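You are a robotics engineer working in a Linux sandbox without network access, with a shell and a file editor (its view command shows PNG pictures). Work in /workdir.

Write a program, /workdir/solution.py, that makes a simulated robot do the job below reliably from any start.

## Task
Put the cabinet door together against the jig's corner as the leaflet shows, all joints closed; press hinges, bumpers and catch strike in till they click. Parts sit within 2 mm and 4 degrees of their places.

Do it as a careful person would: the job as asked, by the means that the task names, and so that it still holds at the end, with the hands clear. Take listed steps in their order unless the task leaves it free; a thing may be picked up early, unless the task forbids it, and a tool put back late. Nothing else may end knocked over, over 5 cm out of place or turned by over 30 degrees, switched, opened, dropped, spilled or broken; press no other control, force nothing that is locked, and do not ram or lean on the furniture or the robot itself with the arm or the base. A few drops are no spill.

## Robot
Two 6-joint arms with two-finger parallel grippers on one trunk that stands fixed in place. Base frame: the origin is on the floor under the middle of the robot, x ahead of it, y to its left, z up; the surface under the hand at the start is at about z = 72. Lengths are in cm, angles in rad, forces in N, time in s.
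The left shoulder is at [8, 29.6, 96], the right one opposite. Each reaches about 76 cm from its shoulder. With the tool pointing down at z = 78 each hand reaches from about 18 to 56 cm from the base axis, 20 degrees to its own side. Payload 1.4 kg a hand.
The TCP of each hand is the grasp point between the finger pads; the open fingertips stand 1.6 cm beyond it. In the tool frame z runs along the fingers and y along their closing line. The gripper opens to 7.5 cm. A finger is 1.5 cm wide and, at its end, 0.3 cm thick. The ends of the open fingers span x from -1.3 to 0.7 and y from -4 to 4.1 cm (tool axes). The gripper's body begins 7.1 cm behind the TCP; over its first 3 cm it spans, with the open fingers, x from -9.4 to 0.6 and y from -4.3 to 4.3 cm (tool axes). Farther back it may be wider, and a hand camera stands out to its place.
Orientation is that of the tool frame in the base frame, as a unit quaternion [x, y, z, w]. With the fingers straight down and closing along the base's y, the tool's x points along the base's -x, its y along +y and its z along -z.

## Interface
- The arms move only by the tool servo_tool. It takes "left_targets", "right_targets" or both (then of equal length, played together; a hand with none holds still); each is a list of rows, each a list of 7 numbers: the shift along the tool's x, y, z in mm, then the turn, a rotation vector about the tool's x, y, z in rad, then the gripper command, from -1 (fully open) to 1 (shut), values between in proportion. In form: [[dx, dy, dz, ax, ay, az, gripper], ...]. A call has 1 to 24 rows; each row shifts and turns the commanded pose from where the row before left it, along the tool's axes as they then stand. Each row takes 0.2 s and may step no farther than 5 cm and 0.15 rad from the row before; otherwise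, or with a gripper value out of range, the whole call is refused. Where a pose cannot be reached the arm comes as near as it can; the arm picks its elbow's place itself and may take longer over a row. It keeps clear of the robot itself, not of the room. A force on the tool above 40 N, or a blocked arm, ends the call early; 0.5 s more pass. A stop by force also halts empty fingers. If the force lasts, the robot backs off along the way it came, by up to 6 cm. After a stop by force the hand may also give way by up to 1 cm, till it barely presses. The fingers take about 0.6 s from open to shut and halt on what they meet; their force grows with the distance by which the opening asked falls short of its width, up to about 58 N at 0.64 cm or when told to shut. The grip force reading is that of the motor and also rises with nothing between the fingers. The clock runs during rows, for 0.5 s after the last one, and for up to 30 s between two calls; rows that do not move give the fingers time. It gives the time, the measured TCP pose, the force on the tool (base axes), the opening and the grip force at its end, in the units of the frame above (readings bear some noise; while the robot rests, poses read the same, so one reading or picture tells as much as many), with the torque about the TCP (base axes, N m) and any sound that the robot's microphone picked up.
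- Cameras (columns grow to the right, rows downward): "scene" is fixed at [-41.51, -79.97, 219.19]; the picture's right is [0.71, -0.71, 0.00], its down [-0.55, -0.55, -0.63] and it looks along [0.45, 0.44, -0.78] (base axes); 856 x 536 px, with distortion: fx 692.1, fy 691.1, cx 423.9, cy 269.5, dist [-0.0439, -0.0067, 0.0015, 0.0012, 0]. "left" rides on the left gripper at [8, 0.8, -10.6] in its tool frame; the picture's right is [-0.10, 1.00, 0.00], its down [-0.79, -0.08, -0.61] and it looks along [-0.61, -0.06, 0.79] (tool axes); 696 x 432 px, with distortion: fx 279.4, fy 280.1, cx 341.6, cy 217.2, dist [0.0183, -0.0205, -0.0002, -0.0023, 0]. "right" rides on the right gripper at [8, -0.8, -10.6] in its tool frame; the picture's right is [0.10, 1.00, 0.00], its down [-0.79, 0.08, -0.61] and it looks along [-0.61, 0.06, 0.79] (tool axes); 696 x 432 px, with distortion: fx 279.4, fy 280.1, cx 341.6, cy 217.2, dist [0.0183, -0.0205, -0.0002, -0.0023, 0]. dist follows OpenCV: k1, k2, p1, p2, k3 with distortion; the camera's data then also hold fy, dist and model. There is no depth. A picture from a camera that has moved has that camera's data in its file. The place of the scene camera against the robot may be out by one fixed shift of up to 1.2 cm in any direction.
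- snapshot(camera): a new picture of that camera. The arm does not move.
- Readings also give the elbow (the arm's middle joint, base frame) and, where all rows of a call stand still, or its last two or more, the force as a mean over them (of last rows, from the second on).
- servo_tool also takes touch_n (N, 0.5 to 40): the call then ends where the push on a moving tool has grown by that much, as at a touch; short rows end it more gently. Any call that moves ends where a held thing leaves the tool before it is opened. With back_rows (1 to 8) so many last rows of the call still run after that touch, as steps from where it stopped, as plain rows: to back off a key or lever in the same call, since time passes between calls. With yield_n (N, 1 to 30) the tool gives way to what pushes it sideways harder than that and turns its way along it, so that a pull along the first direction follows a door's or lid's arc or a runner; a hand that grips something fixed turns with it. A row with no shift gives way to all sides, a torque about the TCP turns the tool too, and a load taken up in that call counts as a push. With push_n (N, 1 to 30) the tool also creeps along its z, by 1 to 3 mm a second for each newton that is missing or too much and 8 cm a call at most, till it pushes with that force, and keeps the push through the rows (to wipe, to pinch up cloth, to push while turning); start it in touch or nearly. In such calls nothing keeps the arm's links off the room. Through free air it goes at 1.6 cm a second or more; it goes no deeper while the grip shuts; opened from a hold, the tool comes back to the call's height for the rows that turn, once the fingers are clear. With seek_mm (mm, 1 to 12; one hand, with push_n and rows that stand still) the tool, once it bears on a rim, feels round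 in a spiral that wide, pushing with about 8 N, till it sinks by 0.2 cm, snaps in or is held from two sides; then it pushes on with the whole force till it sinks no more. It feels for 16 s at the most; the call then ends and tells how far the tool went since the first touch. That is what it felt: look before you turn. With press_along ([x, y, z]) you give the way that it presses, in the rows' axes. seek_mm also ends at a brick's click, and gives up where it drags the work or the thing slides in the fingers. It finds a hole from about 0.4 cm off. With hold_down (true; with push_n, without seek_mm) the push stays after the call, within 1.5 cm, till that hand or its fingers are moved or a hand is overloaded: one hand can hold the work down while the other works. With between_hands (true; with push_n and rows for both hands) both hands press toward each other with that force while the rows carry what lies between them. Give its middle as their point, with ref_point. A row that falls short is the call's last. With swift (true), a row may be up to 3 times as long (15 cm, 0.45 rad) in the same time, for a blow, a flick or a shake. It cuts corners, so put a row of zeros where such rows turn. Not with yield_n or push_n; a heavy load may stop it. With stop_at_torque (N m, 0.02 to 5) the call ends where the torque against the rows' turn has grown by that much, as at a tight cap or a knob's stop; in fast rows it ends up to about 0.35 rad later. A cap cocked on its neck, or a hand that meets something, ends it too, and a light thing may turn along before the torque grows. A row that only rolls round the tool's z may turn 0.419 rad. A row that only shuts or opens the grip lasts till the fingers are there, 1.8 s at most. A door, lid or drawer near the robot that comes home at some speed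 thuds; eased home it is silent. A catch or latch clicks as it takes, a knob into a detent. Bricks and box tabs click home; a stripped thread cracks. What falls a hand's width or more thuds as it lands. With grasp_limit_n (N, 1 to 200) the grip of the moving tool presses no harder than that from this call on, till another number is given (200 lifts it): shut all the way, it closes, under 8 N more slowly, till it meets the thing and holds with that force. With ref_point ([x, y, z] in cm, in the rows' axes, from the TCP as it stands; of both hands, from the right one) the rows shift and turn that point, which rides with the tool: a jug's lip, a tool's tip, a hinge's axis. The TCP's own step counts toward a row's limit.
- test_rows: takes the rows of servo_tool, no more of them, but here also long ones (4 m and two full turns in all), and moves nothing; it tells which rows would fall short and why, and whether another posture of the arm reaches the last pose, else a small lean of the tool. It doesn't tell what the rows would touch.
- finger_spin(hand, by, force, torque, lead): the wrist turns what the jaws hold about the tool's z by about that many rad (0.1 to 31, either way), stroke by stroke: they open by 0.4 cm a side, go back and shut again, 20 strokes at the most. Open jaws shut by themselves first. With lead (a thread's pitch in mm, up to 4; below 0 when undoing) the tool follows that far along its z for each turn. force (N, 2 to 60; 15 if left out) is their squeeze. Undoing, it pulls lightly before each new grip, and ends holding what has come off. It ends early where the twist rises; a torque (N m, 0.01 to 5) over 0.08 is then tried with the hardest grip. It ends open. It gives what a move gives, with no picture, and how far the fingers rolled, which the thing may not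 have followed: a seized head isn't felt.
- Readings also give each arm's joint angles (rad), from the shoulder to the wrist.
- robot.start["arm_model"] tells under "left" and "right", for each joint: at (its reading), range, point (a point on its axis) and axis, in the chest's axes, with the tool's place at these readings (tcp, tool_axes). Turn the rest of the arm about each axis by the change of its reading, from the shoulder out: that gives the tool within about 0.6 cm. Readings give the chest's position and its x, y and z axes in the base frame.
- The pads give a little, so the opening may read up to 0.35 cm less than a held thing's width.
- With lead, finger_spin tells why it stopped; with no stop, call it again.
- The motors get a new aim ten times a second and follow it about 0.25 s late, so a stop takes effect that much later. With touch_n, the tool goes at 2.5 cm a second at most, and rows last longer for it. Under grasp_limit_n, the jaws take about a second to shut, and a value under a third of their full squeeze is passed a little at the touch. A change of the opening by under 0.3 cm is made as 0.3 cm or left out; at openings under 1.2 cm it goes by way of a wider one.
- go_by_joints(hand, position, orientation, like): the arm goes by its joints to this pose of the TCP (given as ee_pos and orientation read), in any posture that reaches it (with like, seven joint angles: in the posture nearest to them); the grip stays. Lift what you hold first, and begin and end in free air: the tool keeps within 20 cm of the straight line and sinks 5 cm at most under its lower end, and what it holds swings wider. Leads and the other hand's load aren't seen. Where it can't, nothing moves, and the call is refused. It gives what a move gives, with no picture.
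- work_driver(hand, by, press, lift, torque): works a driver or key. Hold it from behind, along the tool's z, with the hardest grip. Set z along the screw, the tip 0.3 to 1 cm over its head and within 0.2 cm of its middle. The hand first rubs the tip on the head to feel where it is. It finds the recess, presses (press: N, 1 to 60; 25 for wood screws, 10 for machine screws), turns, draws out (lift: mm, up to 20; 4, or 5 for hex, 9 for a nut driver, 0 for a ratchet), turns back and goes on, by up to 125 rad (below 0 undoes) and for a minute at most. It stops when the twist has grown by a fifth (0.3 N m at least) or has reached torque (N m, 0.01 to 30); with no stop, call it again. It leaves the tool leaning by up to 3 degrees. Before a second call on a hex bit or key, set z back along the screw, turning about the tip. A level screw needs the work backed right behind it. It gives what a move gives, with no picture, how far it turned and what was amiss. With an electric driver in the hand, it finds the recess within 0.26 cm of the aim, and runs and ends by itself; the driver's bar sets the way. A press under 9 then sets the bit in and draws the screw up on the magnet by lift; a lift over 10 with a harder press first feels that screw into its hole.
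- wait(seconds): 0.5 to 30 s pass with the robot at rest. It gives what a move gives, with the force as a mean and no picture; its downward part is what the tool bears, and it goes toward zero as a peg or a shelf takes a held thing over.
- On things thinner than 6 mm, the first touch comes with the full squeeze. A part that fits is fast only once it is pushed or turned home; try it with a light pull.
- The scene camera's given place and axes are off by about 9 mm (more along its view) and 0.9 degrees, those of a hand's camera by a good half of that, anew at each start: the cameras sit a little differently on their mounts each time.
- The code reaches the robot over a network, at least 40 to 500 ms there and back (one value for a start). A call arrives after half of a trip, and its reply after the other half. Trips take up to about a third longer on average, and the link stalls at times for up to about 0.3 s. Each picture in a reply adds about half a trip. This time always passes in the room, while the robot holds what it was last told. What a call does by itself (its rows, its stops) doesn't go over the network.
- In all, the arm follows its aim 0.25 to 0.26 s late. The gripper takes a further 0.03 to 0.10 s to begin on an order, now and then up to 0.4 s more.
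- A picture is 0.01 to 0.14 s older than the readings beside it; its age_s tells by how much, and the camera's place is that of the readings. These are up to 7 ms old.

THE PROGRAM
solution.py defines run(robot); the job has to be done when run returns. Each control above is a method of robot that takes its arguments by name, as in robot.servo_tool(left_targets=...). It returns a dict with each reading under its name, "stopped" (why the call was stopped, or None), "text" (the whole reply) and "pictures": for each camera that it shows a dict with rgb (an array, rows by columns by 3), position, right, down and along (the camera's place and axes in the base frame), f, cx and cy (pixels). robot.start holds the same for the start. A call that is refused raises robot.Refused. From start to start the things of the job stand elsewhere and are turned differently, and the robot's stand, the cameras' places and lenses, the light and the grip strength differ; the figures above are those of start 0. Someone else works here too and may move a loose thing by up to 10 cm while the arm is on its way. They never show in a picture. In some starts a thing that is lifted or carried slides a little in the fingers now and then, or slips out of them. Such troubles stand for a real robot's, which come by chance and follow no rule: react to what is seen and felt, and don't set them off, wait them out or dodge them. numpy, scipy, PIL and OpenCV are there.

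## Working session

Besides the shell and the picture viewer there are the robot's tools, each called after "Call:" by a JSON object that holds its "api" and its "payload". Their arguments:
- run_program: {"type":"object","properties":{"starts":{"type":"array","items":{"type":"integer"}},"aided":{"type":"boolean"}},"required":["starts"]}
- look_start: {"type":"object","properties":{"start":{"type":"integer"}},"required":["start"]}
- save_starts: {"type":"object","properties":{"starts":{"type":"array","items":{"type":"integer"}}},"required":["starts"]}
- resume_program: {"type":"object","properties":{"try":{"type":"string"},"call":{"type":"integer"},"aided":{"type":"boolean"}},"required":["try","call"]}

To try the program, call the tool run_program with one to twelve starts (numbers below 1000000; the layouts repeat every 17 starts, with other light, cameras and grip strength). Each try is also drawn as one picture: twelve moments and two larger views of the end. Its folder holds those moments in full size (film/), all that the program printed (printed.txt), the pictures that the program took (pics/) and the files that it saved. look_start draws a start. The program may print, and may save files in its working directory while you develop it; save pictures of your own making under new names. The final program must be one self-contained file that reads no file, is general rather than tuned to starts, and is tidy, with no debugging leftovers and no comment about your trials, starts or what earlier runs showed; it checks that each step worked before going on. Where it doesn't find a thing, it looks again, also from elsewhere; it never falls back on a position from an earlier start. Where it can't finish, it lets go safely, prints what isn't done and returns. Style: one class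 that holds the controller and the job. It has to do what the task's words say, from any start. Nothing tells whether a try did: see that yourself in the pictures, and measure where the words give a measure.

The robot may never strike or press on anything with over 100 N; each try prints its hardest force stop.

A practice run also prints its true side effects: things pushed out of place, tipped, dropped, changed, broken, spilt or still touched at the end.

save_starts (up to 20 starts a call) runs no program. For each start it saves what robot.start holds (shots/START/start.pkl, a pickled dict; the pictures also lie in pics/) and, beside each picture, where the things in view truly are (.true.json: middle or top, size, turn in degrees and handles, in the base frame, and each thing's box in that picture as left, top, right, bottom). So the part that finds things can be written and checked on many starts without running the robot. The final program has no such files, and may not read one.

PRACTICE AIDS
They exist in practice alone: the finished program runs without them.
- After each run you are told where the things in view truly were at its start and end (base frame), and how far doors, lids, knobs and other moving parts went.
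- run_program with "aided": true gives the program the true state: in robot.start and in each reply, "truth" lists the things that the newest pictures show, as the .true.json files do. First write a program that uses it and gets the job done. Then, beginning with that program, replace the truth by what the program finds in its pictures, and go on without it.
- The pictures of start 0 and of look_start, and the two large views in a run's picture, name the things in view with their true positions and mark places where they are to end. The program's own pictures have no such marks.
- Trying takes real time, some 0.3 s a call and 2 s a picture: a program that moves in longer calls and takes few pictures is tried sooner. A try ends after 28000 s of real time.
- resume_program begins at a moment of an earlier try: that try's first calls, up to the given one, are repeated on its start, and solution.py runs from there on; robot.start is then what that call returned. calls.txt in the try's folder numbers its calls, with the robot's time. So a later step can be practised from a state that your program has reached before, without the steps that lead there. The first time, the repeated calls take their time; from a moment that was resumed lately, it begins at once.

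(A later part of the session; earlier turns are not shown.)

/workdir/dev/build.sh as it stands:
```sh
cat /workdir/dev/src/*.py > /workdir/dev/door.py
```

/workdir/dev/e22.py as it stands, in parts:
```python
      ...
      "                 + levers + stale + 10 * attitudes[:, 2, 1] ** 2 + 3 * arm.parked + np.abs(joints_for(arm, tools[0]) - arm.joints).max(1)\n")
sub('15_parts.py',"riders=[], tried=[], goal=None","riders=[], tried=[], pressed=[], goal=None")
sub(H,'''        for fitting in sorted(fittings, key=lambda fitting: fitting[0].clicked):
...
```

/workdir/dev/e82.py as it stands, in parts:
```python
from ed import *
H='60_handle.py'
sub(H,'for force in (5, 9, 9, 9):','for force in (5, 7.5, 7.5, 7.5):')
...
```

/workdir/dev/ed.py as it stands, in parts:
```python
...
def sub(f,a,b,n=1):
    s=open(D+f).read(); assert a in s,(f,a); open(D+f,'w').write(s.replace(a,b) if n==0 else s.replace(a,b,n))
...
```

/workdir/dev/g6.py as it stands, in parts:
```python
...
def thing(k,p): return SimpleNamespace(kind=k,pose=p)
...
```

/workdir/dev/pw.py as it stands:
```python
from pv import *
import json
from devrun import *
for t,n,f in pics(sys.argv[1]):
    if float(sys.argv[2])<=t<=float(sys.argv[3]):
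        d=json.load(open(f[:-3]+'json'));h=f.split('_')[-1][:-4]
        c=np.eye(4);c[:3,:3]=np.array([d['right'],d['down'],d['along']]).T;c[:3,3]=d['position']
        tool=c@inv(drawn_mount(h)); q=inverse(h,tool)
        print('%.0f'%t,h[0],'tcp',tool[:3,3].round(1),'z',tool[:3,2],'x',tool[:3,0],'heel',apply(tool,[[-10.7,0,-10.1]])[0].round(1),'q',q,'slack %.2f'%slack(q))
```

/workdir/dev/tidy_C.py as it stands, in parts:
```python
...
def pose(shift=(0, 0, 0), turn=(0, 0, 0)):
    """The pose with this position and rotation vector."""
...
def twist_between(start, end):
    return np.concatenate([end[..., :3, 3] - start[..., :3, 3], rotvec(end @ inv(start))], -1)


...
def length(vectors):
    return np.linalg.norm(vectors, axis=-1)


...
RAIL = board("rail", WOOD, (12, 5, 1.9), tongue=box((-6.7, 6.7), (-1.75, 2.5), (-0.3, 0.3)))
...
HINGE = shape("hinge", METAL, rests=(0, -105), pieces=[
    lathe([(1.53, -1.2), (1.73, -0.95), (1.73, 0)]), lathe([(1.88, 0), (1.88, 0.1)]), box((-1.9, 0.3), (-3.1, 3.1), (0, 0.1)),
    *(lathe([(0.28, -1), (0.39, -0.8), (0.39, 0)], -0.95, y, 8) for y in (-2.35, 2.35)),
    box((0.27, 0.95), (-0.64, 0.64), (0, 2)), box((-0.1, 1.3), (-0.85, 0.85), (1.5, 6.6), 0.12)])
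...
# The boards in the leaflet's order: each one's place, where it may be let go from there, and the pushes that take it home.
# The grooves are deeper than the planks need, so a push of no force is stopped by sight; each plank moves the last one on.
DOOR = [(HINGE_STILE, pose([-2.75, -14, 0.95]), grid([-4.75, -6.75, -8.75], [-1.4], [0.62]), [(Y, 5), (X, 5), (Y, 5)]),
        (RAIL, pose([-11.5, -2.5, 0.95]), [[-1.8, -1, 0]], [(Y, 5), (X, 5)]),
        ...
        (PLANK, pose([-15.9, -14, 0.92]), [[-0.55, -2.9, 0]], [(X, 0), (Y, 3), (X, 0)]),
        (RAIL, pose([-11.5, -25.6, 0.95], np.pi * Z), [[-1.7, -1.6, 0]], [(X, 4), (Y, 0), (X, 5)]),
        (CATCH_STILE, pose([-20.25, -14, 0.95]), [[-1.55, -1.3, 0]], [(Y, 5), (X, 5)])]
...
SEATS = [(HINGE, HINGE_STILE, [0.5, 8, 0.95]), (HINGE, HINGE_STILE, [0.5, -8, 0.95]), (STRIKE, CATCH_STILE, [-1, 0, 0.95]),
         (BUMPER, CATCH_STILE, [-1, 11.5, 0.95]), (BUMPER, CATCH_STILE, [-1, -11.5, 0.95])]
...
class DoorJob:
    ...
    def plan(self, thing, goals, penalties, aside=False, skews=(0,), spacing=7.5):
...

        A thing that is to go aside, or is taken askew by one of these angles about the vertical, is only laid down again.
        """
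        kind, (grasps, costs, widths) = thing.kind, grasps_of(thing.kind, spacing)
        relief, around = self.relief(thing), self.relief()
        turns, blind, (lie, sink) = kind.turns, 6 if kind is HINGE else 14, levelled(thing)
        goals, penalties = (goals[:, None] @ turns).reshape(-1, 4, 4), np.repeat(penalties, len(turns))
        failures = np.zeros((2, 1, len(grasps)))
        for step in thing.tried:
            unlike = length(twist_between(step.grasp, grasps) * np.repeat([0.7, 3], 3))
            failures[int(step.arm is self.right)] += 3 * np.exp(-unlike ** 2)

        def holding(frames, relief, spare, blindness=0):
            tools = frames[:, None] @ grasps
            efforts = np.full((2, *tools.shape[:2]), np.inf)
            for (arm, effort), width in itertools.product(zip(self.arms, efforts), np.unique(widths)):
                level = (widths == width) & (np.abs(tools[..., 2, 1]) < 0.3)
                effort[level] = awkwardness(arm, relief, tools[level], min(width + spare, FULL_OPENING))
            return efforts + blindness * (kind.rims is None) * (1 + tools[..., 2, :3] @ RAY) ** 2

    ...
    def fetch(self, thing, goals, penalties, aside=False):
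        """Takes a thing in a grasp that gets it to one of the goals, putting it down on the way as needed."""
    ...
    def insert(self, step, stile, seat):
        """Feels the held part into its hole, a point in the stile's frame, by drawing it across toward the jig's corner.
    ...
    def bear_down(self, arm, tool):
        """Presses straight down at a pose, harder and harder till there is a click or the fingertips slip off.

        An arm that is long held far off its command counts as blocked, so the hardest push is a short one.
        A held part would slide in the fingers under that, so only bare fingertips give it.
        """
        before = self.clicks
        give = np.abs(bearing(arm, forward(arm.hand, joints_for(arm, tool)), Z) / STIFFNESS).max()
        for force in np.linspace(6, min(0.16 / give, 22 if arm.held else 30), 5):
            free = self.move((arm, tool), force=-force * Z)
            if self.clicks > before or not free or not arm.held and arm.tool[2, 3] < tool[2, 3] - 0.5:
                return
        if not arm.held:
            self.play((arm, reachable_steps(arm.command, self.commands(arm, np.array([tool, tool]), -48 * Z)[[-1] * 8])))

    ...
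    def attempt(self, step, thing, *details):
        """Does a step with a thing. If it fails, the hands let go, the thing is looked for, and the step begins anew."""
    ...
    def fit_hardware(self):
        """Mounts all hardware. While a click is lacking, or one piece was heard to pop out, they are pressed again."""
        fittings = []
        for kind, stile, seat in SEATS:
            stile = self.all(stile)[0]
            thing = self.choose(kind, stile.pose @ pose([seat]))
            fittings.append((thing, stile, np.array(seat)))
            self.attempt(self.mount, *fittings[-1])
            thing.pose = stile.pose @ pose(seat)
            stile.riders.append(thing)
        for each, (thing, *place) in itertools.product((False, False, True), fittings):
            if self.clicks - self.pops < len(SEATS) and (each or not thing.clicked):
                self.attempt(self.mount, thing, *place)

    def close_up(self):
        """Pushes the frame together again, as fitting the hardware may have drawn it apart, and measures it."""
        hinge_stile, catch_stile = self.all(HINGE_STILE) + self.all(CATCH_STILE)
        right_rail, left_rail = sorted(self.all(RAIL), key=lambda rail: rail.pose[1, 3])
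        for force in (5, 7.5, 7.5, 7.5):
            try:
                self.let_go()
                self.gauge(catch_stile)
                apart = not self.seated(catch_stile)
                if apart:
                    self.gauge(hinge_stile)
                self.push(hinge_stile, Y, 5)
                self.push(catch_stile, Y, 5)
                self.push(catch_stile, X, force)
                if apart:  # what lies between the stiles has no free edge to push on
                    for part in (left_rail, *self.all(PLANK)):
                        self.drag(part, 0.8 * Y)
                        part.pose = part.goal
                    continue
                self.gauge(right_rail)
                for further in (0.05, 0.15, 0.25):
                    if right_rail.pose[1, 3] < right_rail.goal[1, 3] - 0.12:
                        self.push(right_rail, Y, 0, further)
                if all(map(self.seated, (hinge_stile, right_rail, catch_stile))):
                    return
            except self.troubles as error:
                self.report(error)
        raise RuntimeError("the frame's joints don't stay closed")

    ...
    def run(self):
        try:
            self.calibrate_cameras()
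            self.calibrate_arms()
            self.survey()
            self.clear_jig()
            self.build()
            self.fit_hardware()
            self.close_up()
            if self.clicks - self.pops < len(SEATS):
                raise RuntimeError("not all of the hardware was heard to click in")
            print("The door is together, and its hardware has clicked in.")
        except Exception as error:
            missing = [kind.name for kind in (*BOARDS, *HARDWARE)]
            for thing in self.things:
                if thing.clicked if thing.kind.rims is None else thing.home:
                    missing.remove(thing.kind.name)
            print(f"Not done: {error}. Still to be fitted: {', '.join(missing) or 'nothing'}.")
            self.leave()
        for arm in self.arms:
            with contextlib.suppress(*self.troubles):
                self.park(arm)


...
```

```bash
cd /workdir/dev; cat src/40_plan.py src/50_class.py
```

```text
# ---------------------------------------------------------------- room to move

RADII = np.array([0, 0.125, 0.25, 0.5, 1, 2], np.float32)
ATTITUDES = aimed(0, 0, 0, *grid(np.arange(-180, 180, 15), np.arange(-45, 61, 15), np.arange(-45, 46, 15)).T)
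FLAT_ATTITUDES = aimed(0, 0, 0, *grid(np.arange(-180, 180, 10), [-15, 0, 15], [-67, -60, -53, 53, 60, 67]).T)


def raise_map(heights, thing):
    """Raises a height map to the thing's upper faces."""
    for piece, faces in zip(placed(thing.kind, thing.pose), thing.kind.faces):
        first, last = (np.clip((ends[:2] - MAP_LOW) / CELL + 1, 0, heights.shape).astype(int)
                       for ends in (piece.min(0) - CELL, piece.max(0)))
        patch = heights[first[0]:last[0], first[1]:last[1]]
        faces = faces @ inv(thing.pose)
        slopes = np.where(faces[:, 2] < 0, np.minimum(faces[:, 2], -1e-3), np.maximum(faces[:, 2], 1e-3))
        places = MAP_LOW + CELL * grid(*map(np.arange, first, last))
        levels = -(places @ faces[:, :2].T + faces[:, 3] - 0.02) / slopes
        top, bottom = levels[:, slopes > 0].min(1), levels[:, slopes < 0].max(1)
        np.maximum(patch, np.where(top >= bottom, top - 0.02, BENCH).reshape(patch.shape), out=patch, casting="unsafe")


def grown(heights):
    """The height map with everything on it made wider by each of RADII."""
    discs = [cv2.getStructuringElement(cv2.MORPH_ELLIPSE, (2 * round(radius / CELL) + 1,) * 2) for radius in RADII]
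    return np.stack([cv2.dilate(heights, disc) for disc in discs], -1)


def gaps(relief, points):
    """How far points are from what the map shows. Height counts double, as it is the better known."""
    return np.minimum(RADII, 2 * (points[..., 2:].astype(np.float32) - under(relief, points))).max(-1)


def gripper_points(opening):
    """Points on the gripper, its camera and its wrist, and how many times more room than the fingertips each wants."""
    levels = [1.6, 1.25, 0.9, 0.3, -0.4, -1, -1.6, -2.4, -3.5, -4.7, -6]
    sections = np.column_stack([np.interp(levels, FINGER[::-1, 0], column[::-1]) for column in FINGER.T])
    points = np.concatenate([
        *finger_points(opening, sections, np.linspace(0, 1, 4)),
        grid(np.linspace(-10.7, 0.6, 5), np.linspace(-4.3, 4.3, 5), [-7.1]), grid([-10.7, -5, 0.6], [-4.6, 0, 4.6], [-10.1]),
        grid([6.5, 10.2], [-2.6, 0, 2.6], [-13.5, -8.9]), grid([3.5, 11.6], [-2.6, 0, 2.6], [-11]),
        lathe([(4.5, -14), (4.5, -19)], WRIST[0], sides=8)])
    return points, np.interp(points[:, 2], [-7, 0], [4, 1])


def room(arm, relief, tools, opening, load=None, least_slack=0.04, in_flight=False):
    """The room round the gripper at these poses, by its tightest point; below zero if the arm cannot get there.

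    A hand in flight strays from its path, so its fingers and its load then want as much room as the rest of it.
    """
    points, wants = gripper_points(opening)
    if in_flight:
        points, wants = points if load is None else np.concatenate([points, load]), 4
    flat, points = tools.reshape(-1, 4, 4).astype(np.float32), points.astype(np.float32)
    result, reached = np.full(len(flat), -1.0), np.flatnonzero(flat[:, 2, 2] < 0.5)
    reached = reached[(gaps(relief, apply(flat[reached], points[::23])) > -2).all(1)]
    joints = joints_for(arm, flat[reached])
    reached, joints = reached[slack(joints) > least_slack], joints[slack(joints) > least_slack]
    for first in range(0, len(reached), 500):
        batch = slice(first, first + 500)
        frames, spots = forward(arm.hand, joints[batch]), apply(flat[reached[batch]], points) - np.float32(0.5 * in_flight * Z)
        body = off_body(apply(frames[:, -1], points)).min(1)
        forearm = gaps(relief, (base_of(arm) @ frames[:, 3])[:, None, :3, 3] + 4 * np.r_[np.eye(3), -np.eye(3)]).min(1)
        result[reached[batch]] = np.min([(gaps(relief, spots) / wants).min(1), body / 2, forearm / 4], 0)
    return np.maximum(result, -1).reshape(tools.shape[:-2])


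def strain(arm, tools):
    """A cost for postures near the joints' limits, across the trunk, stretched or folded."""
    joints = joints_for(arm, tools)
    elbow = np.interp(joints[..., 2], [0.7, 0.9, 2.6, 2.9], [1, 0, 0, 4])
    return 0.1 / np.maximum(slack(joints), 0.01) + 5 * np.maximum(joints[..., 0] - 0.8, 0) + elbow


def awkwardness(arm, relief, tools, opening, hover=2.5):
    """The cost of working at these poses, coming straight down to them; infinite where that cannot be done."""
    clear = room(arm, relief, tools, opening)
    costs, fine = np.full(clear.shape, np.inf), clear > 0.1
    reached = slack(joints_for(arm, pose(hover * Z) @ tools[fine])) > 0.03
    costs[fine] = np.where(reached, 0.5 / clear[fine] + strain(arm, tools[fine]), np.inf)
    return costs


def to_ease(arm, points):
    """The level shifts that bring points to the distance from the shoulder at which the arm works best."""
    to_shoulder = ((base_of(arm) @ forward(arm.hand, arm.joints)[0])[:3, 3] - points) * (X + Y)
    return to_shoulder - 36 * unit(to_shoulder)


def route(arm, relief, goal, load):
    """The lowest way through free air to the goal, as poses to go to in turn."""
    ends = np.array([arm.tool, goal])
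    least_slack = min(0.04, slack(joints_for(arm, ends)).min() - 0.02)

    def distance(start, end):
        return length(twist_between(start, end) * np.repeat([1, 12], 3))

    def shortfall(stops):
        path = np.concatenate([between(arm, *leg, np.linspace(0, 1, int(distance(*leg)) + 2)) for leg in zip(stops, stops[1:])])
        wanted = np.minimum(0.45, 0.2 * distance(ends[:, None], path).min(0) - 0.3)
        return (np.maximum(wanted - room(arm, relief, path, arm.opening, load, least_slack, in_flight=True), 0) ** 2).sum()

    ways = [[arm.tool, goal]]
    for back, up in sorted(grid([0, 3, 7, 12, 20], [0, 2, 4, 7, 11, 16, 22]).tolist(), key=sum)[1:]:
        rises = np.maximum(ends[:, 2, 3].min() + up - ends[:, 2, 3], 0)
        joints = joints_for(arm, pose(to_ease(arm, ends[:, :3, 3]) * back / 20 + np.outer(rises, Z)) @ ends)
        ways.append([arm.tool, *tool_for(arm, np.clip(joints, *LIMITS + [[0.05], [-0.05]])), goal])
    costs = list(itertools.takewhile(bool, map(shortfall, ways)))
    return ways[len(costs) if len(costs) < len(ways) else np.argmin(costs + np.linspace(0, 0.01, len(ways)))]


# ---------------------------------------------------------------- grasps

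def lowest(tools, opening=0):
    """How far the fingers reach down from the TCP."""
    return (finger_points(opening).reshape(-1, 3) @ np.swapaxes(tools[..., :3, :3], -1, -2))[..., 2].min(-1)


def board_grasps(kind, pitches):
    """Tool poses in a board's frame with the fingers on its long sides, what each costs, and the width between them."""
    depths, spans = ([0.7, 0.48], [0, 1.5, 3, 8.4]) if kind is PLANK else ([0.62, 1.4], np.array([0, 0.15, 0.3]) * kind.half.max())
    flip, pitch, depth, shift = grid([0, 180], pitches, depths, np.unique([spans, np.negative(spans)])).T
    tools = aimed(0, 0, 0, flip, pitch)
    tools[:, 0, 3] = shift - apply(tools, [[-0.15, 0, 1.3]])[:, 0, 0]
    tools[:, 2, 3] = kind.half[2] - depth - lowest(tools)
    costs = np.abs(shift) / 3 + (pitch / 30) ** 2 / depth + 1 / depth + (depth < 0.6) * (4 + shift ** 2)
    return turned(Z, 0 if kind is RAIL else 90) @ tools, costs, 2 * kind.half[:2].min()


def arm_grasps(pitches):
    """The same for the sides of a hinge's arm."""
    flip, pitch, height, depth = grid([0, 180], pitches, [3.2, 4.4, 5.4], [0.6, 1.1]).T
    tools = pose(0.6 * X + np.outer(height, Z)) @ aimed(0, 0, 0, flip, pitch) @ pose(np.outer(depth - 1.6, Z) + 0.2 * X)
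    return tools, np.abs(height - 4.2) / 2 + 1 / depth, 1.7


def under_pads(tools, points):
    """How far inside the fingers' outline these points lie, seen along the closing line."""
    x, _, z = np.moveaxis(apply(inv(tools), points), -1, 0)
    return np.min([1.6 - z, FINGER_FRONT - x, x - np.interp(z, FINGER[::-1, 0], FINGER[::-1, 1])], 0)


def end_on(middle, headings, depths, shifts):
    """Tool poses that close along a part's axis. They come from these headings, to these depths past the axis."""
    heading, flip, depth, shift = grid(headings, [0, 180], depths, shifts).T
    return (pose(middle * Z) @ turned(Z, heading) @ turned(Y, -90) @ turned(Z, 90 + flip)
            @ pose(np.outer(depth - 1.6, Z) + np.outer(shift + 0.2, X)))


def cup_grasps(headings):
    """Grasps across the rim of a hinge's cup and the pin next to it, clear of the foot of the arm."""
    tools = end_on(-0.55, headings, np.arange(-0.9, 0.7, 0.25), np.arange(-2.25, 2.3, 0.25))
    rim_cover = under_pads(tools, lathe([(1.45, 0)], sides=48)).max(1)
    pin_cover = under_pads(tools, [[-0.95, -2.35, 0], [-0.95, 2.35, 0]]).max(1)
    foot = -under_pads(tools, grid([0.27, 0.6, 0.95], [-0.64, 0, 0.64], [0])).max(1)
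    margin = np.minimum(foot, np.maximum(rim_cover, pin_cover + 0.15) + 0.5 * np.clip(np.minimum(rim_cover, pin_cover), -0.2, 0.3))
    return tools[margin > 0.35], 2 / margin[margin > 0.35], 1.25


def head_grasps(kind, pitches):
    """The same for the round head of a bumper or the strike; the more of its side the pads cover, the better."""
    radius, height = kind.pieces[0][16, ::2]
    flip, pitch, depth, shift = grid([0, 180], pitches, [0.15, 0.3, 0.5], [-0.25, 0, 0.25]).T
    tools = pose(height / 2 * Z) @ aimed(0, 0, 0, flip, pitch) @ pose(np.outer(depth - 1.6, Z) + np.outer(shift + 0.16, X))
    cover = np.clip(0.5 + under_pads(tools, np.linspace(0, height, 9)[:, None] * Z) / 0.5, 0, 1).mean(1)
    return tools[cover > 0.55], 8 * (1 - cover[cover > 0.55]), 2 * radius


def grasps_of(kind, spacing):
    """All grasps for a kind of thing, at pitches so many degrees apart, with their costs and widths."""
    pitches = np.arange(-180, 180, spacing)
    if kind.rims is not None:
        families = [board_grasps(kind, pitches[np.abs(pitches - 5) < 52])]
    elif kind is HINGE:
        families = [arm_grasps(pitches[np.abs(pitches) < 166]), cup_grasps(pitches[np.abs(pitches) < 53])]
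    else:
        families = [head_grasps(kind, pitches)]
    if kind is BUMPER:
        families.append((end_on(0.1, [0], [0.2], [-0.25, 0, 0.25]), np.tile([6, 4, 6], 2), 2))
    return [np.concatenate(part) for part in zip(*((tools, costs, np.full(len(tools), width)) for tools, costs, width in families))]


def outline(kind):
    """Points all round a thing, close enough together to check its room by."""
    if kind.rims is None:
        return kind.points[::3]
    counts = np.ceil(kind.half[:2] * 1.5).astype(int) + 1
    bottom = grid(*(np.linspace(-half, half, count) for half, count in zip(kind.half, counts)), [-kind.half[2]])
    return np.concatenate([kind.points, bottom[(np.abs(bottom[:, :2]) > kind.half[:2] - 0.01).any(1)]])


def levelled(thing):
    """The pose that a thing is taken by, and how much lower the fingers then go.

    A plank that leans is taken more nearly level than it lies, with the lower finger just on the bench.
    """
    if thing.kind is not PLANK or abs(thing.pose[2, 0]) < 0.1:
        return thing.pose, 0
    tilt = np.arcsin(thing.pose[2, 0])
    frame = thing.pose @ pose(turn=(tilt - np.clip(tilt, -0.15, 0.15)) * Y)
    rise = max(apply(thing.pose, PLANK.points)[:, 2].min(), BENCH) + 0.35 - apply(frame, PLANK.points)[:, 2].min()
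    return pose(rise * Z) @ frame, 0.2
# ---------------------------------------------------------------- the job

# Where the left hand looks from at first (x, y, z, yaw, pitch, lean); the right one does the same 50 cm to the right.
SURVEY = np.array([[30, 50, 86, 15, -8, 0], [45, 50, 87, 0, 25, 0], [40, 44, 86, -50, 10, 0], [30, 36, 92, -10, -20, 25],
                   [45, 28, 90, 0, 15, 0], [42, 20, 86, 40, 35, 0], [46, 12, 88, -15, 20, -20], [32, 12, 87, -65, -10, 0],
                   [28, 22, 88, 0, -22, 0], [36, 30, 88, 65, -5, 0], [40, 38, 86, -15, 42, -15]])
SWEEP = np.array([[-15, 20, 0], [8, 20, 0], [-13, -14, 0], [8, -38, 0], [10, -54, 0], [-2, -56, 0], [-15, -54, 0]])
RAY = unit(np.array([-8, 0, 11.6]))  # in the tool's axes, the line of sight to the fingertips
SIGHT = np.array([-0.33, 0, 0.944])  # in the tool's axes, the line of sight that passes just under the fingertips
BENCH_LOW, BENCH_HIGH = np.array([-28, -67]), np.array([20, 31])
PATIENCE = 4000  # seconds after which a step that fails is not begun anew


class DoorJob:
    def __init__(self, robot):
        self.robot, self.clicks, self.pops, self.step = robot, 0, 0, None
        self.troubles = RuntimeError, ValueError, cv2.error, robot.Refused
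        self.arms = self.left, self.right = [SimpleNamespace(
            hand=hand, state=np.r_[JOINT_ERRORS.ravel(), np.zeros(12)], mount=drawn_mount(hand), bench=None, joints=None,
            drift=np.zeros(6), lead=np.zeros(6), trim=np.zeros(6), force=np.zeros(3), point=FINGERTIP, asked=FULL_OPENING,
            held=None, grasp=None, origin=None, parked=False, views=[], prior=None, information=None) for hand in HANDS]
        self.read(robot.start)
        for arm in self.arms:
            arm.command = arm.reading
        self.things, self.anchors, self.wall, self.surveyed = [], [], None, False
        self.clutter = np.full(np.round((MAP_HIGH - MAP_LOW) / CELL).astype(int), BENCH, np.float32)

    # ------------------------------------------------------------ controller

    def read(self, reply):
        """Takes in a reply. The joints' readings are coarser than the tool's, so they are worked out from that."""
        for arm in self.arms:
            hand = arm.hand
            reading = pose(reply[f"{hand}_ee_pos"], Rotation.from_quat(reply[f"{hand}_orientation"]).as_rotvec())
            by_joints = forward(hand, np.delete(reply[f"{hand}_joint angles"], 2))[-1]
            arm.reading = nudged(reading, twist_between(reading, by_joints) * np.repeat([0, 0.5], 3))
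            joints = inverse(hand, arm.reading)
            if arm.joints is not None:
                arm.drift = np.clip(arm.drift + (joints - arm.joints) / 0.004, -1, 1)
            arm.joints, arm.terms = joints, error_terms(arm, joints, arm.force)
            arm.tool = true_frames(hand, arm.state, joints, arm.terms)[-1]
            arm.opening = reply[f"{hand}_opening"]
            if arm.held:
                arm.held.pose = arm.tool @ inv(arm.grasp)
        self.reply = reply
        heard = reply.get("text", "").partition("heard:")[2].partition("\n")[0]
        self.clicks += "snap" in heard or "click" in heard
        self.pops += "pop" in heard

    def play(self, *moves, **options):
        """Plays paths of commanded poses, given as (arm, path); true if nothing stopped them."""
        rows = {}
        for arm, path in moves:
            steps = inv(np.concatenate([[arm.command], path[:-1]])) @ path
            grip = np.full(len(path), 1 - 2 * arm.asked / FULL_OPENING)
            rows[f"{arm.hand}_targets"] = np.column_stack([10 * steps[:, :3, 3], rotvec(steps), grip]).tolist()
        for first in range(0, len(path), 24):
            self.read(self.robot.servo_tool(**{key: part[first:first + 24] for key, part in rows.items()}, **options))
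            stopped = (self.reply["stopped"] or any(words in self.reply["text"] for words in ("out of reach", "commanded pose"))
                       or any(arm.held and arm.opening < 0.5 for arm, _ in moves))
            if stopped:
                self.note("STOPPED", self.reply["stopped"])
                break
        for arm, path in moves:
            arm.command = path[-1]
            if stopped:
                self.anchor(arm)
        return not stopped

    def anchor(self, arm):
        """Makes the commanded pose known again after a call that was cut short, by setting it to where the tool is."""
        arm.command, arm.lead, arm.force = arm.reading, np.zeros(6), np.zeros(3)
        try:
            self.read(self.robot.go_by_joints(
                hand=arm.hand, position=arm.reading[:3, 3].tolist(), like=list(self.reply[f"{arm.hand}_joint angles"]),
                orientation=Rotation.from_matrix(arm.reading[:3, :3]).as_quat().tolist()))
        except self.robot.Refused as error:
            self.note("anchor refused", error)
            arm.trim = np.zeros(6)

    def commands(self, arm, path, force):
        """What to command so that the tool truly follows a path and comes to exert a force: the joints are soft."""
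        joints, forces = joints_for(arm, path), np.linspace(arm.force, force, len(path))
        joints -= (error_terms(arm, joints, forces)[:, 1:] * arm.state[6:18].reshape(2, 6)).sum(1)
        give = bearing(arm, forward(arm.hand, joints), forces) / STIFFNESS
        for step, target in zip(np.diff(joints, axis=0), joints[1:]):
            arm.lead = np.clip(arm.lead + 3 * step, -FRICTION, FRICTION)
            target += arm.lead + arm.trim
        arm.force = np.array(force, float)
        return forward(arm.hand, np.clip(joints + give, *LIMITS + [[0.01], [-0.01]])[1:])[:, -1]

    def move(self, *ways, pace=4.0, force=(0, 0, 0), **options):
        """Moves each arm through its true poses, given as (arm, pose, ...), at so many cm a row; true unless stopped."""
        paths = [[arm.tool] for arm, *_ in ways]
        for leg in range(1, len(ways[0])):
            for count in itertools.count(1 + int(length((force - ways[0][0].force) * [1, 1, 0.25]))):
                parts = [between(way[0], path[-1], way[leg], eased(count)) for way, path in zip(ways, paths)]
                steps = np.concatenate([inv(part[:-1]) @ part[1:] for part in parts])
                swings = np.concatenate([np.diff(joints_for(way[0], part)[:, :4], axis=0) for way, part in zip(ways, parts)])
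                turn = max(length(rotvec(steps)).max(), np.abs(swings).max())
                if length(steps[:, :3, 3]).max() <= pace and turn <= min(0.12, pace / 15) or count > 70:
                    break
            for path, part in zip(paths, parts):
                path.extend(part[1:])
        moves = [(way[0], self.commands(way[0], np.array(path), force)) for way, path in zip(ways, paths)]
        moves = [(arm, np.concatenate([path, path[[-1, -1]]])) for arm, path in moves]
        for arm, _ in moves:
            arm.parked = False
        return self.play(*((arm, reachable_steps(arm.command, path)) for arm, path in moves), **options)

    def settle(self, arm, goal, tolerance=0.12):
        """Corrects a free arm till its tool is at the goal; returns how far off it stays."""
        for _ in range(6):
            error = twist_between(arm.tool, goal)
            if length(error * np.repeat([1, 4], 3)) < tolerance or length(error[:3]) > 1.5:
                break
            arm.trim = np.clip(arm.trim + 0.55 * (joints_for(arm, goal) - joints_for(arm, arm.tool)), -0.04, 0.04)
            self.move((arm, goal))
        return length(arm.tool[:3, 3] - goal[:3, 3])

    def set_fingers(self, opening, *arms, **options):
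        for arm in arms:
            arm.asked = float(np.clip(opening, 0, FULL_OPENING))
        self.play(*((arm, np.array([arm.command] * 3)) for arm in arms), **options)

    def rest(self, arm):
        for _ in range(4):
            before = arm.reading
            self.read(self.robot.wait(seconds=0.5))
            if length(before[:3, 3] - arm.reading[:3, 3]) < 0.1:
                break
            self.note("restless", length(before[:3, 3] - arm.reading[:3, 3]))

    def snapshot(self, arm):
        """A view from a hand's camera, once the arm has come to rest."""
        self.rest(arm)
        picture = self.robot.snapshot(camera=arm.hand)["pictures"][arm.hand]
        lens = np.array([[picture["f"], 0, picture["cx"] - 0.5], [0, picture["fy"], picture["cy"] - 0.5], [0, 0, 1]])
        view = SimpleNamespace(hand=arm.hand, rgb=picture["rgb"], lens=lens, distortion=np.array(picture["dist"], float),
                               joints=arm.joints, terms=arm.terms, opening=arm.opening, pose=arm.tool @ arm.mount)
        view.clear = clear_of_gripper(view, arm.mount)
        if arm.bench is not None:
            view.tones = toned(view.rgb, arm.bench)
        return view

    # ------------------------------------------------------------ calibration and survey

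    def calibrate_cameras(self):
        """Finds how each camera sits on its hand, by the fingers' outline against the wall."""
        least = dict.fromkeys(HANDS, np.inf)
        for height, pitch in ((104, 68), (110, 80), (101, 58)):
            self.move((self.left, aimed(40, 40, height, 0, pitch)), (self.right, aimed(40, -25, height, 0, pitch)))
            views = []
            for opening in (FULL_OPENING, 4):
                self.set_fingers(opening, *self.arms)
                views.append([self.snapshot(arm) for arm in self.arms])
            for arm, own in zip(self.arms, zip(*views)):
                twist, misfit = mount_from_fingers(arm.hand, own)
                self.note("fingers", arm.hand, round(misfit, 2))
                if misfit < least[arm.hand]:
                    least[arm.hand], arm.state[18:24], arm.mount = misfit, twist, nudged(drawn_mount(arm.hand), twist)
            if max(least.values()) < 0.6:
                break

    def calibrate_arms(self):
        """Finds each arm's errors and the jig, whose frame is the world from here on."""
        self.set_fingers(0, *self.arms)
        for shift in ([0, 0, 0], [1, -4, 3], [-2, 4, 5]):
            views = []
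            for stand in pose(shift) @ np.array([aimed(*row) for row in SURVEY]):
                self.move((self.left, stand), (self.right, pose(-50 * Y) @ stand))
                views.append([self.snapshot(arm) for arm in self.arms])
                if all(self.locate_jig(arm, list(own)) for arm, own in zip(self.arms, zip(*views))):
                    for arm in self.arms:
                        self.register(arm)
                    return
        raise RuntimeError("the jig isn't seen")

    def locate_jig(self, arm, views):
        """Works out an arm's errors from its views of the bench; true if they then show the jig."""
        arm.views = views
        arm.prior, arm.information = calibration(views, arm.state[18:24], 73)
        for view, camera in zip(views, modelled_cameras(views, arm.prior)[0]):
            view.pose = camera
        side = 25 * HANDS[arm.hand]
        arm.bench = bench_tone(views, plane([25, side - 30], [62, side + 30], 0.7, 72))
        for view in views:
            view.tones = toned(view.rgb, arm.bench)
        jig, share = find_jig(views)
        self.note("jig", arm.hand, round(share, 2), jig[:3, 3])
        arm.prior[24:30] = np.r_[inv(jig)[:3, 3], rotvec(inv(jig))]
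        arm.information[24:30, 24:30] = np.diag(np.repeat([1, 0.015], 3) ** -2)
        return share > 0.5

    def register(self, arm, boards=()):
        """Improves an arm's calibration by the edges of the jig and of these boards in its first views."""
        things = [(JIG, np.eye(4), np.zeros((0, 6)))] + [(thing.kind, thing.pose, freedom_of(thing.kind, thing.pose)) for thing in boards]
        state = registration(arm.views, arm.prior, arm.information, things)
        arm.state, arm.mount = state[:30], nudged(drawn_mount(arm.hand), state[18:24])
        self.read(self.reply)
```

```bash
cd /workdir/dev; cp -r src src_bak20; cat > e20.py <<'EOF'
from ed import sub, fn
sub("15_parts.py", "(RAIL, pose([-11.5, -25.6, 0.95], np.pi * Z), [[-1.7, -1.6, 0]]", "(RAIL, pose([-11.5, -25.7, 0.95], np.pi * Z), [[-1.7, -1.5, 0]]")
sub("15_parts.py", "# The grooves are deeper than the planks need, so a push of no force is stopped by sight; each plank moves the last one on.\n",
    "# The grooves are deeper than the planks need, so a push of no force is stopped by sight; each plank moves the last one on.\n"
    "# The second rail is aimed short for the same reason: once it is too far in, it cannot be drawn back.\n")
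sub("60_handle.py", "right_rail.goal[1, 3] - 0.12:", "right_rail.goal[1, 3] - 0.08:")
sub("60_handle.py", '''        for step in thing.tried:
            unlike = length(twist_between(step.grasp, grasps) * np.repeat([0.7, 3], 3))
            failures[int(step.arm is self.right)] += 3 * np.exp(-unlike ** 2)
''', '''        for count, step in enumerate(thing.tried):
            unlike = length(twist_between(step.grasp, grasps) * np.repeat([0.7, 3], 3))
            failures[int(step.arm is self.right)] += (3 + 5 * count * (kind.rims is None)) * np.exp(-unlike ** 2)
''')
sub("60_handle.py", '''        before = self.clicks
        try:
            if not thing.home:
                step = self.fetch(thing, pose([[0, 0, 0 if thing.kind is HINGE else 0.4]]) @ stile.pose @ pose(seat), np.zeros(1))
                self.insert(step, stile, seat)
''', '''        goals = pose([[0, 0, 0 if thing.kind is HINGE else 0.4]]) @ stile.pose @ pose(seat)
        step = None if thing.home else self.fetch(thing, goals, np.zeros(1))
        before = self.clicks
        try:
            if step:
                self.insert(step, stile, seat)
''')
sub("60_handle.py", '''        """Mounts all hardware. While a click is lacking, or one piece was heard to pop out, they are pressed again."""
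''', '''        """Mounts all hardware and closes the frame. While a click is lacking, or after a pop, the pieces are pressed again."""
''')
sub("60_handle.py", '''        for each, (thing, *place) in itertools.product((False, False, True), fittings):
            if self.clicks - self.pops < len(SEATS) and (each or not thing.clicked):
                self.attempt(self.mount, thing, *place)
''', '''        self.close_up()
        if self.clicks - self.pops < len(SEATS):
            for each, (thing, *place) in itertools.product((False, False, True), fittings):
                if self.clicks - self.pops < len(SEATS) and (each or not thing.clicked):
                    self.attempt(self.mount, thing, *place)
            self.close_up()
''')
sub("60_handle.py", '''            self.fit_hardware()
            self.close_up()
''', '''            self.fit_hardware()
''')
EOF
cat ed.py; python3 e20.py; sh build.sh; python3 strip.py; diff tidy_C.py tidy.py
```

```text
import re
D='/workdir/dev/src/'
def sub(f,a,b,n=1):
    s=open(D+f).read(); assert a in s,(f,a); open(D+f,'w').write(s.replace(a,b) if n==0 else s.replace(a,b,n))
def fn(f,name,new):
    """replace a function or method by name"""
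    s=open(D+f).read()
    m=re.search(r'^( *)(@staticmethod\n *)?def '+name+r'\(.*?(?=^\1(?:def |@|# ---|class |[A-Z_]+[ ,].*=)|^[^ \n]|\Z)',s,re.S|re.M); assert m,(f,name)
    tail=m[0][len(m[0].rstrip('\n')):]
    open(D+f,'w').write(s[:m.start()]+(new.strip('\n')+tail if new.strip() else '')+s[m.end():])
def add(f,new):
    s=open(D+f).read(); open(D+f,'w').write(s.rstrip('\n')+'\n'+new.rstrip('\n')+'\n')
unused in commands {'self', 'target'}
unused in locate_jig {'self'}
unused in check_hold {'self'}
unused in hover {'self'}
never used []
attributes never read set()
lines 2357 longest 140 over 140: 0 prints 8
330a331
> # The second rail is aimed short for the same reason: once it is too far in, it cannot be drawn back.
336c337
<         (RAIL, pose([-11.5, -25.6, 0.95], np.pi * Z), [[-1.7, -1.6, 0]], [(X, 4), (Y, 0), (X, 5)]),
---
>         (RAIL, pose([-11.5, -25.7, 0.95], np.pi * Z), [[-1.7, -1.5, 0]], [(X, 4), (Y, 0), (X, 5)]),
1708c1709
<         for step in thing.tried:
---
>         for count, step in enumerate(thing.tried):
1710c1711
<             failures[int(step.arm is self.right)] += 3 * np.exp(-unlike ** 2)
---
>             failures[int(step.arm is self.right)] += (3 + 5 * count * (kind.rims is None)) * np.exp(-unlike ** 2)
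2238a2240,2241
>         goals = pose([[0, 0, 0 if thing.kind is HINGE else 0.4]]) @ stile.pose @ pose(seat)
>         step = None if thing.home else self.fetch(thing, goals, np.zeros(1))
2241,2242c2244
<             if not thing.home:
<                 step = self.fetch(thing, pose([[0, 0, 0 if thing.kind is HINGE else 0.4]]) @ stile.pose @ pose(seat), np.zeros(1))
---
>             if step:
2270c2272
<         """Mounts all hardware. While a click is lacking, or one piece was heard to pop out, they are pressed again."""
---
>         """Mounts all hardware and closes the frame. While a click is lacking, or after a pop, the pieces are pressed again."""
2279,2281c2281,2286
<         for each, (thing, *place) in itertools.product((False, False, True), fittings):
<             if self.clicks - self.pops < len(SEATS) and (each or not thing.clicked):
<                 self.attempt(self.mount, thing, *place)
---
>         self.close_up()
>         if self.clicks - self.pops < len(SEATS):
>             for each, (thing, *place) in itertools.product((False, False, True), fittings):
>                 if self.clicks - self.pops < len(SEATS) and (each or not thing.clicked):
>                     self.attempt(self.mount, thing, *place)
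>             self.close_up()
2304c2309
<                     if right_rail.pose[1, 3] < right_rail.goal[1, 3] - 0.12:
---
>                     if right_rail.pose[1, 3] < right_rail.goal[1, 3] - 0.08:
2336d2340
<             self.close_up()
```

```bash
cd /workdir/dev; cat p6.py | head -120; cat /workdir/*/049_start162/printed.txt 2>/dev/null || find /workdir -maxdepth 3 -name '*049_start162*'
```

```text
# whole job on a kinematic fake robot: plans and routes
from p2 import *
import door as D
D.FRICTION[:]=0; D.marks_seen=lambda *a:1
class Fake:
    class Refused(Exception): pass
    def __init__(s,j):
        s.j=j;s.t=0;s.n=0;s.p={a.hand:a.reading for a in j.arms};s.o={a.hand:a.opening for a in j.arms};s.w={};s.heard=''
    def rep(s):
        r=dict(stopped=None,time=s.t,text=s.heard);s.heard='';s.n+=1;s.t+=.3
        for h,p in s.p.items():
            r[h+'_ee_pos']=p[:3,3];r[h+'_orientation']=Rotation.from_matrix(p[:3,:3]).as_quat();r[h+'_joint angles']=np.insert(inverse(h,p),2,0);r[h+'_opening']=s.o[h];r[h+'_ft_force']=0
        return r
    def servo_tool(s,**kw):
        for h in HANDS:
            rows=kw.get(h+'_targets')
            if rows is None: continue
            for r in np.array(rows):
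                assert length(r[:3])<=50 and length(r[3:6])<=.15
                s.p[h]=s.p[h]@pose(r[:3]/10,r[3:6])
                if slack(inverse(h,s.p[h]))<0: print('   !!UNREACH',h,inverse(h,s.p[h]))
            s.o[h]=(1-r[6])/2*7.5
            if s.o[h]<.01: s.o[h]=s.w.get(h,0)
            else: s.w.pop(h,0) if not s.picking else 0
            n=len(rows)
        s.t+=.5+.2*n
        return s.rep()
    picking=False
    def wait(s,seconds): s.t+=seconds; return s.rep()
    def go_by_joints(s,**k): return s.rep()
QUIET=('  fit',' closed',' in hand',' put',' at',' touched',' swept',' wiggled',' press',' pushed','  short','SEATED',' ground',' dragged',' jab',' push')
DoorJob.note=lambda s,*w:0 if w[0].startswith(QUIET) else print('  [%.0f]'%s.robot.t,*w)
DoorJob.snapshot=lambda s,a:(s.robot.wait(1.5),SimpleNamespace(pose=np.eye(4)))[1]
DoorJob.refit=lambda s,t,*a,**k:t.pose
DoorJob.correction=lambda s,*a:np.eye(4)
DoorJob.find_again=lambda s,t:s.look(t.pose[:3,3],24,2)
def wrap(name,f):
    o=getattr(DoorJob,name); setattr(DoorJob,name,lambda s,*a,**k:f(o,s,*a,**k))
def pick(o,s,t,step):
    s.robot.w[step.arm.hand]=step.width-.1; s.robot.picking=True
    try: return o(s,t,step)
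    finally: s.robot.picking=False
wrap('pick',pick)
def touch(o,s,arm,tool): s.descend(arm,tool,1); return 0
wrap('touch',touch)
def push(o,s,t,way,force):
    p=t.pose;o(s,t,way,force); d=(t.goal-p)[:3,3]; shift_to(t,pose(d*way+way[0]*d*Z)@p)
wrap('push',push)
def drag(o,s,t,sh): p=t.pose;print('   DRAG',sh);o(s,t,sh);t.pose=pose(sh)@p
wrap('drag',drag)
def insert(o,s,step,stile,seat):
    p=stile.pose;s.travel(step.arm,s.hover(step.arm,step.release@step.arm.grasp,3));s.descend(step.arm,step.release@step.arm.grasp,1)
wrap('insert',insert)
def bear(o,s,arm,tool):
    give=np.abs(bearing(arm,forward(arm.hand,joints_for(arm,tool)),Z)/STIFFNESS).max(); print('     static %.0f N'%(.16/give),'q3 %.2f'%arm.joints[2])
    s.clicks+=not arm.held
wrap('bear_down',bear)
oroute=D.route
def route(arm,relief,goal,load):
    t0=time.time();way=oroute(arm,relief,goal,load); dt=time.time()-t0
    path=np.concatenate([between(arm,*p,np.linspace(0,1,25)) for p in zip(way,way[1:])])
    r=room(arm,relief,path,arm.opening,load,0,True); away=length(twist_between(np.array([arm.tool,goal])[:,None],path)*np.repeat([1,12],3)).min(0)
    bad=np.minimum(.45,.2*away-.3)-r
    if bad.max()>0.25 or dt>4: print('     ROUTE',arm.hand,'short %.2f at %d/%d away %.1f room %.2f'%(bad.max(),bad.argmax(),len(path),away[bad.argmax()],r[bad.argmax()]),arm.tool[:3,3],goal[:3,3],'dt %.1f'%dt,'held' if arm.held else '')
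    return way
D.route=route
REAL={int(f.split('start')[1].split('/')[0])%17:f for f in sorted(glob.glob('/workdir/runs/0[345][0-9]_start*/ck_clear.pkl')) if f.split('/')[3]>='037'}
REAL={**{int(f[9:-4]):f for f in glob.glob('cache/cal*.pkl')},**{k:f for k,f in REAL.items() if f.split('/')[3]>='040'}}
for i in map(int,sys.argv[1:]):
    if i in REAL: j=restore(REAL[i],None)
    else:
        j=synth(i,False); j.clutter[(j.clutter<4)]=BENCH; j.anchors=j.things[:1]
        if len(j.all(PLANK))<3: j.things.append(thing_at(PLANK,pose([-15,15,-.3])))
        for t in j.things: t.home=False
    print('layout',i,CORN[i],'real' if i in REAL else '',flush=True); t0=time.time()
    j.robot=Fake(j);j.troubles=(RuntimeError,)
    for a in j.arms: a.command=a.reading;a.trim*=0;a.held=None;a.asked=a.opening
    j.read(j.robot.rep())
    try:
        j.clear_jig(); j.build(); j.fit_hardware(); j.close_up()
        for a in j.arms: j.park(a)
    except RuntimeError as e: print('FAIL',e)
    print('cpu %.0f'%(time.time()-t0),'calls',j.robot.n,'t %.0f'%j.robot.t,flush=True)
After 1844 s a step has failed: the fingers missed the bumper.
After 1923 s a step has failed: the fingers missed the bumper.
After 1996 s a step has failed: the fingers don't get round the bumper.
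After 2316 s a step has failed: the catch strike isn't in its hole.
After 2378 s a step has failed: the catch strike has slipped out.
After 2647 s a step has failed: the fingers don't get round the catch strike.
After 2782 s a step has failed: the fingers don't get round the catch strike.
After 3026 s a step has failed: the fingers don't get round the catch strike.
After 3270 s a step has failed: the fingers don't get round the catch strike.
Not done: the fingers don't get round the catch strike. Still to be fitted: nothing.
```

```bash
cd /workdir/runs; cat 04[0-8]_start*/printed.txt | grep ' ground' | awk '{print $3}' | sort -g | awk '{printf "%.2f ", $1}'; echo; cd ../dev; python3 pw.py 049_start162 1640 2010 | cut -c1-200; grep -n LIMITS src/10_robot.py | head -3
```

```text
-0.54 -0.49 -0.45 -0.35 -0.33 -0.29 -0.27 -0.25 -0.24 -0.24 -0.22 -0.22 -0.21 -0.21 -0.20 -0.18 -0.18 -0.18 -0.17 -0.17 -0.17 -0.17 -0.16 -0.16 -0.16 -0.16 -0.16 -0.16 -0.15 -0.15 -0.15 -0.15 -0.15 -0.14 -0.14 -0.14 -0.14 -0.13 -0.13 -0.13 -0.13 -0.12 -0.12 -0.12 -0.12 -0.11 -0.11 -0.11 -0.11 -0.11 -0.11 -0.10 -0.10 -0.10 -0.09 -0.08 -0.08 -0.08 -0.08 -0.08 -0.08 -0.08 -0.08 -0.07 -0.07 -0.07 -0.07 -0.07 -0.07 -0.07 -0.07 -0.07 -0.07 -0.07 -0.07 -0.07 -0.07 -0.06 -0.06 -0.06 -0.06 -0.06 -0.06 -0.06 -0.06 -0.06 -0.05 -0.05 -0.05 -0.05 -0.05 -0.05 -0.05 -0.04 -0.04 -0.04 -0.04 -0.04 -0.04 -0.03 -0.03 -0.03 -0.03 -0.03 -0.03 -0.02 -0.02 -0.02 -0.02 -0.02 -0.02 -0.01 -0.01 -0.01 -0.01 -0.01 -0.01 -0.01 -0.01 -0.01 -0.01 -0.01 -0.01 -0.00 0.00 0.00 0.00 0.00 0.00 0.01 0.01 0.01 0.01 0.02 0.02 0.02 0.02 0.02 0.03 0.03 0.03 0.03 0.03 0.03 0.03 0.03 0.04 0.05 0.05 0.05 0.05 0.05 0.05 0.05 0.06 0.06 0.06 0.06 0.06 0.06 0.06 0.06 0.07 0.07 0.08 0.08 0.09 0.09 0.09 0.09 0.11 0.11 0.11 0.11 0.12 0.12 0.13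 0.13 0.13 0.13 0.13 0.13 0.13 0.14 0.14 0.14 0.15 0.15 0.15 0.15 0.15 0.16 0.16 0.17 0.17 0.17 0.17 0.18 0.18 0.18 0.20 0.21 0.21 0.23 0.23 0.23 0.24 0.25 0.25 0.26 0.26 0.27 0.27 0.30 0.31 0.32 0.34 0.35 0.36 0.36 0.37 0.37 0.37 0.38 0.39 0.40 0.42 0.42 0.42 0.43 0.46 0.90 1.42 
1641 l tcp [29.8 27.8 78.8] z [-0.15 -0.67 -0.73] x [-0.22 -0.7   0.68] heel [33.7 42.  78.9] q [-0.41  0.73  2.08  0.84  0.99  0.72] slack 0.70
1645 l tcp [29.7 27.8 78.9] z [-0.15 -0.67 -0.73] x [-0.23 -0.69  0.68] heel [33.7 42.  78.9] q [-0.42  0.73  2.07  0.84  0.98  0.71] slack 0.69
1657 l tcp [29.9 29.1 76.4] z [-0.16 -0.67 -0.73] x [-0.23 -0.69  0.69] heel [34.  43.2 76.3] q [-0.45  0.84  2.01  0.82  1.01  0.66] slack 0.71
1681 l tcp [30.4 26.3 80.7] z [ 0.18  0.21 -0.96] x [-0.48 -0.83 -0.27] heel [33.7 33.1 93.3] q [0.15 0.08 2.48 0.43 1.81 1.17] slack 0.57
1717 r tcp [ 67.5 -15.4  77.7] z [ 0.46  0.56 -0.69] x [-0.43 -0.53 -0.73] heel [ 67.5 -15.4  92.4] q [ 0.13  1.26  0.78  0.44  1.05 -0.57] slack 0.12
1738 r tcp [ 67.8 -15.4  74.2] z [ 0.46  0.57 -0.68] x [-0.41 -0.54 -0.74] heel [ 67.5 -15.4  88.9] q [ 0.13  1.34  0.77  0.36  1.04 -0.59] slack 0.11
1753 r tcp [ 67.  -15.7  77.8] z [ 0.43  0.59 -0.69] x [-0.41 -0.55 -0.73] heel [ 67.  -15.7  92.6] q [ 0.12  1.26  0.78  0.48  1.01 -0.62] slack 0.12
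1762 r tcp [ 44.7 -15.3  76.7] z [ 0.02  0.72 -0.69] x [-0.   -0.69 -0.72] heel [ 44.6 -15.1  91.4] q [ 0.15  0.71  1.86  0.39  0.78 -1.34] slack 0.72
1783 r tcp [ 44.7 -13.2  78.8] z [ 0.02 -0.6  -0.8 ] x [-0.02 -0.8   0.59] heel [44.8  1.4 80.6] q [ 0.67  1.32  0.75  1.49  2.07 -0.78] slack 0.04
1788 r tcp [ 44.8 -10.8  81.7] z [ 0.02 -0.24 -0.97] x [-0.02 -0.97  0.24] heel [44.8  2.  89. ] q [ 0.62  0.98  1.09  1.2   1.78 -0.92] slack 0.34
1793 r tcp [ 42.7 -10.3  81.3] z [ 0.37 -0.33 -0.87] x [-0.72 -0.69 -0.04] heel [46.7  0.5 90.5] q [ 0.7   0.79  1.48  0.79  2.09 -0.08] slack 0.75
1799 r tcp [ 44.7 -13.4  78.9] z [ 0.02 -0.59 -0.81] x [-0.03 -0.81  0.59] heel [44.7  1.2 80.7] q [ 0.66  1.3   0.78  1.47  2.07 -0.78] slack 0.06
1830 r tcp [ 45.1 -12.8  75.1] z [ 0.   -0.58 -0.82] x [-0.09 -0.81  0.58] heel [46.   1.7 77.2] q [ 0.66  1.45  0.6   1.49  2.05 -0.73] slack -0.06
1852 r tcp [ 43.9 -10.2  81.9] z [ 0.09 -0.23 -0.97] x [ 0.23 -0.94  0.25] heel [40.5  2.3 89.1] q [ 0.67  0.86  1.31  1.05  1.81 -1.14] slack 0.49
1858 r tcp [ 41.6 -10.1  81.3] z [ 0.45 -0.23 -0.86] x [-0.52 -0.85 -0.04] heel [42.6  1.3 90.5] q [ 0.73  0.66  1.72  0.55  2.06 -0.33] slack 0.98
1868 r tcp [ 44.8 -12.5  79. ] z [ 0.06 -0.59 -0.8 ] x [ 0.02 -0.81  0.59] heel [44.   2.1 80.8] q [ 0.69  1.28  0.81  1.44  2.09 -0.82] slack 0.10
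1897 r tcp [ 45.6 -12.   75.3] z [ 0.05 -0.57 -0.82] x [-0.05 -0.82  0.57] heel [45.6  2.6 77.5] q [ 0.67  1.44  0.62  1.45  2.06 -0.77] slack -0.04
1935 r tcp [ 43.5 -10.1  81.5] z [ 0.08 -0.24 -0.97] x [ 0.24 -0.94  0.25] heel [40.2  2.4 88.6] q [ 0.67  0.87  1.31  1.05  1.81 -1.14] slack 0.48
1940 r tcp [ 41.4 -10.2  81. ] z [ 0.44 -0.23 -0.87] x [-0.51 -0.86 -0.03] heel [42.4  1.4 90.1] q [ 0.74  0.67  1.73  0.55  2.06 -0.34] slack 0.99
1951 r tcp [ 44.5 -12.6  78.9] z [ 0.06 -0.6  -0.8 ] x [ 0.03 -0.8   0.6 ] heel [43.6  2.  80.6] q [ 0.69  1.27  0.84  1.43  2.09 -0.82] slack 0.11
1980 r tcp [ 44.1 -13.8  73.1] z [-0.03 -0.62 -0.79] x [-0.06 -0.79  0.62] heel [45.1  0.8 74.5] q [ 0.66  1.5   0.62  1.49  2.06 -0.72] slack -0.04
8:LIMITS = np.array([[-2.583, -1.536, 0.66, -1.536, 0.035, -2.059], [3.019, 2.059, 3.054, 1.536, 3.107, 2.059]])
84:    return np.minimum(joints - LIMITS[0], LIMITS[1] - joints).min(-1)
```

```bash
cd /workdir/dev; cp tidy.py door.py; (timeout 200 python3 p6.py 9 > /tmp/p9.txt 2>&1 &); timeout 200 python3 p6.py 3 > /tmp/p3.txt 2>&1; cat /tmp/p3.txt | cut -c1-200; sleep 5; cat /tmp/p9.txt | cut -c1-200
```

```text
layout 3 (61.4, 18.8) real
     static 10 N q3 1.71
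     static 22 N q3 0.84
   DRAG [-3.5  0.   0. ]
     static 18 N q3 0.93
     static 21 N q3 0.80
     static 25 N q3 1.29
     static 35 N q3 1.90
     static 30 N q3 1.76
cpu 92 calls 727 t 1722
layout 9 (51.4, 28.8) real
```

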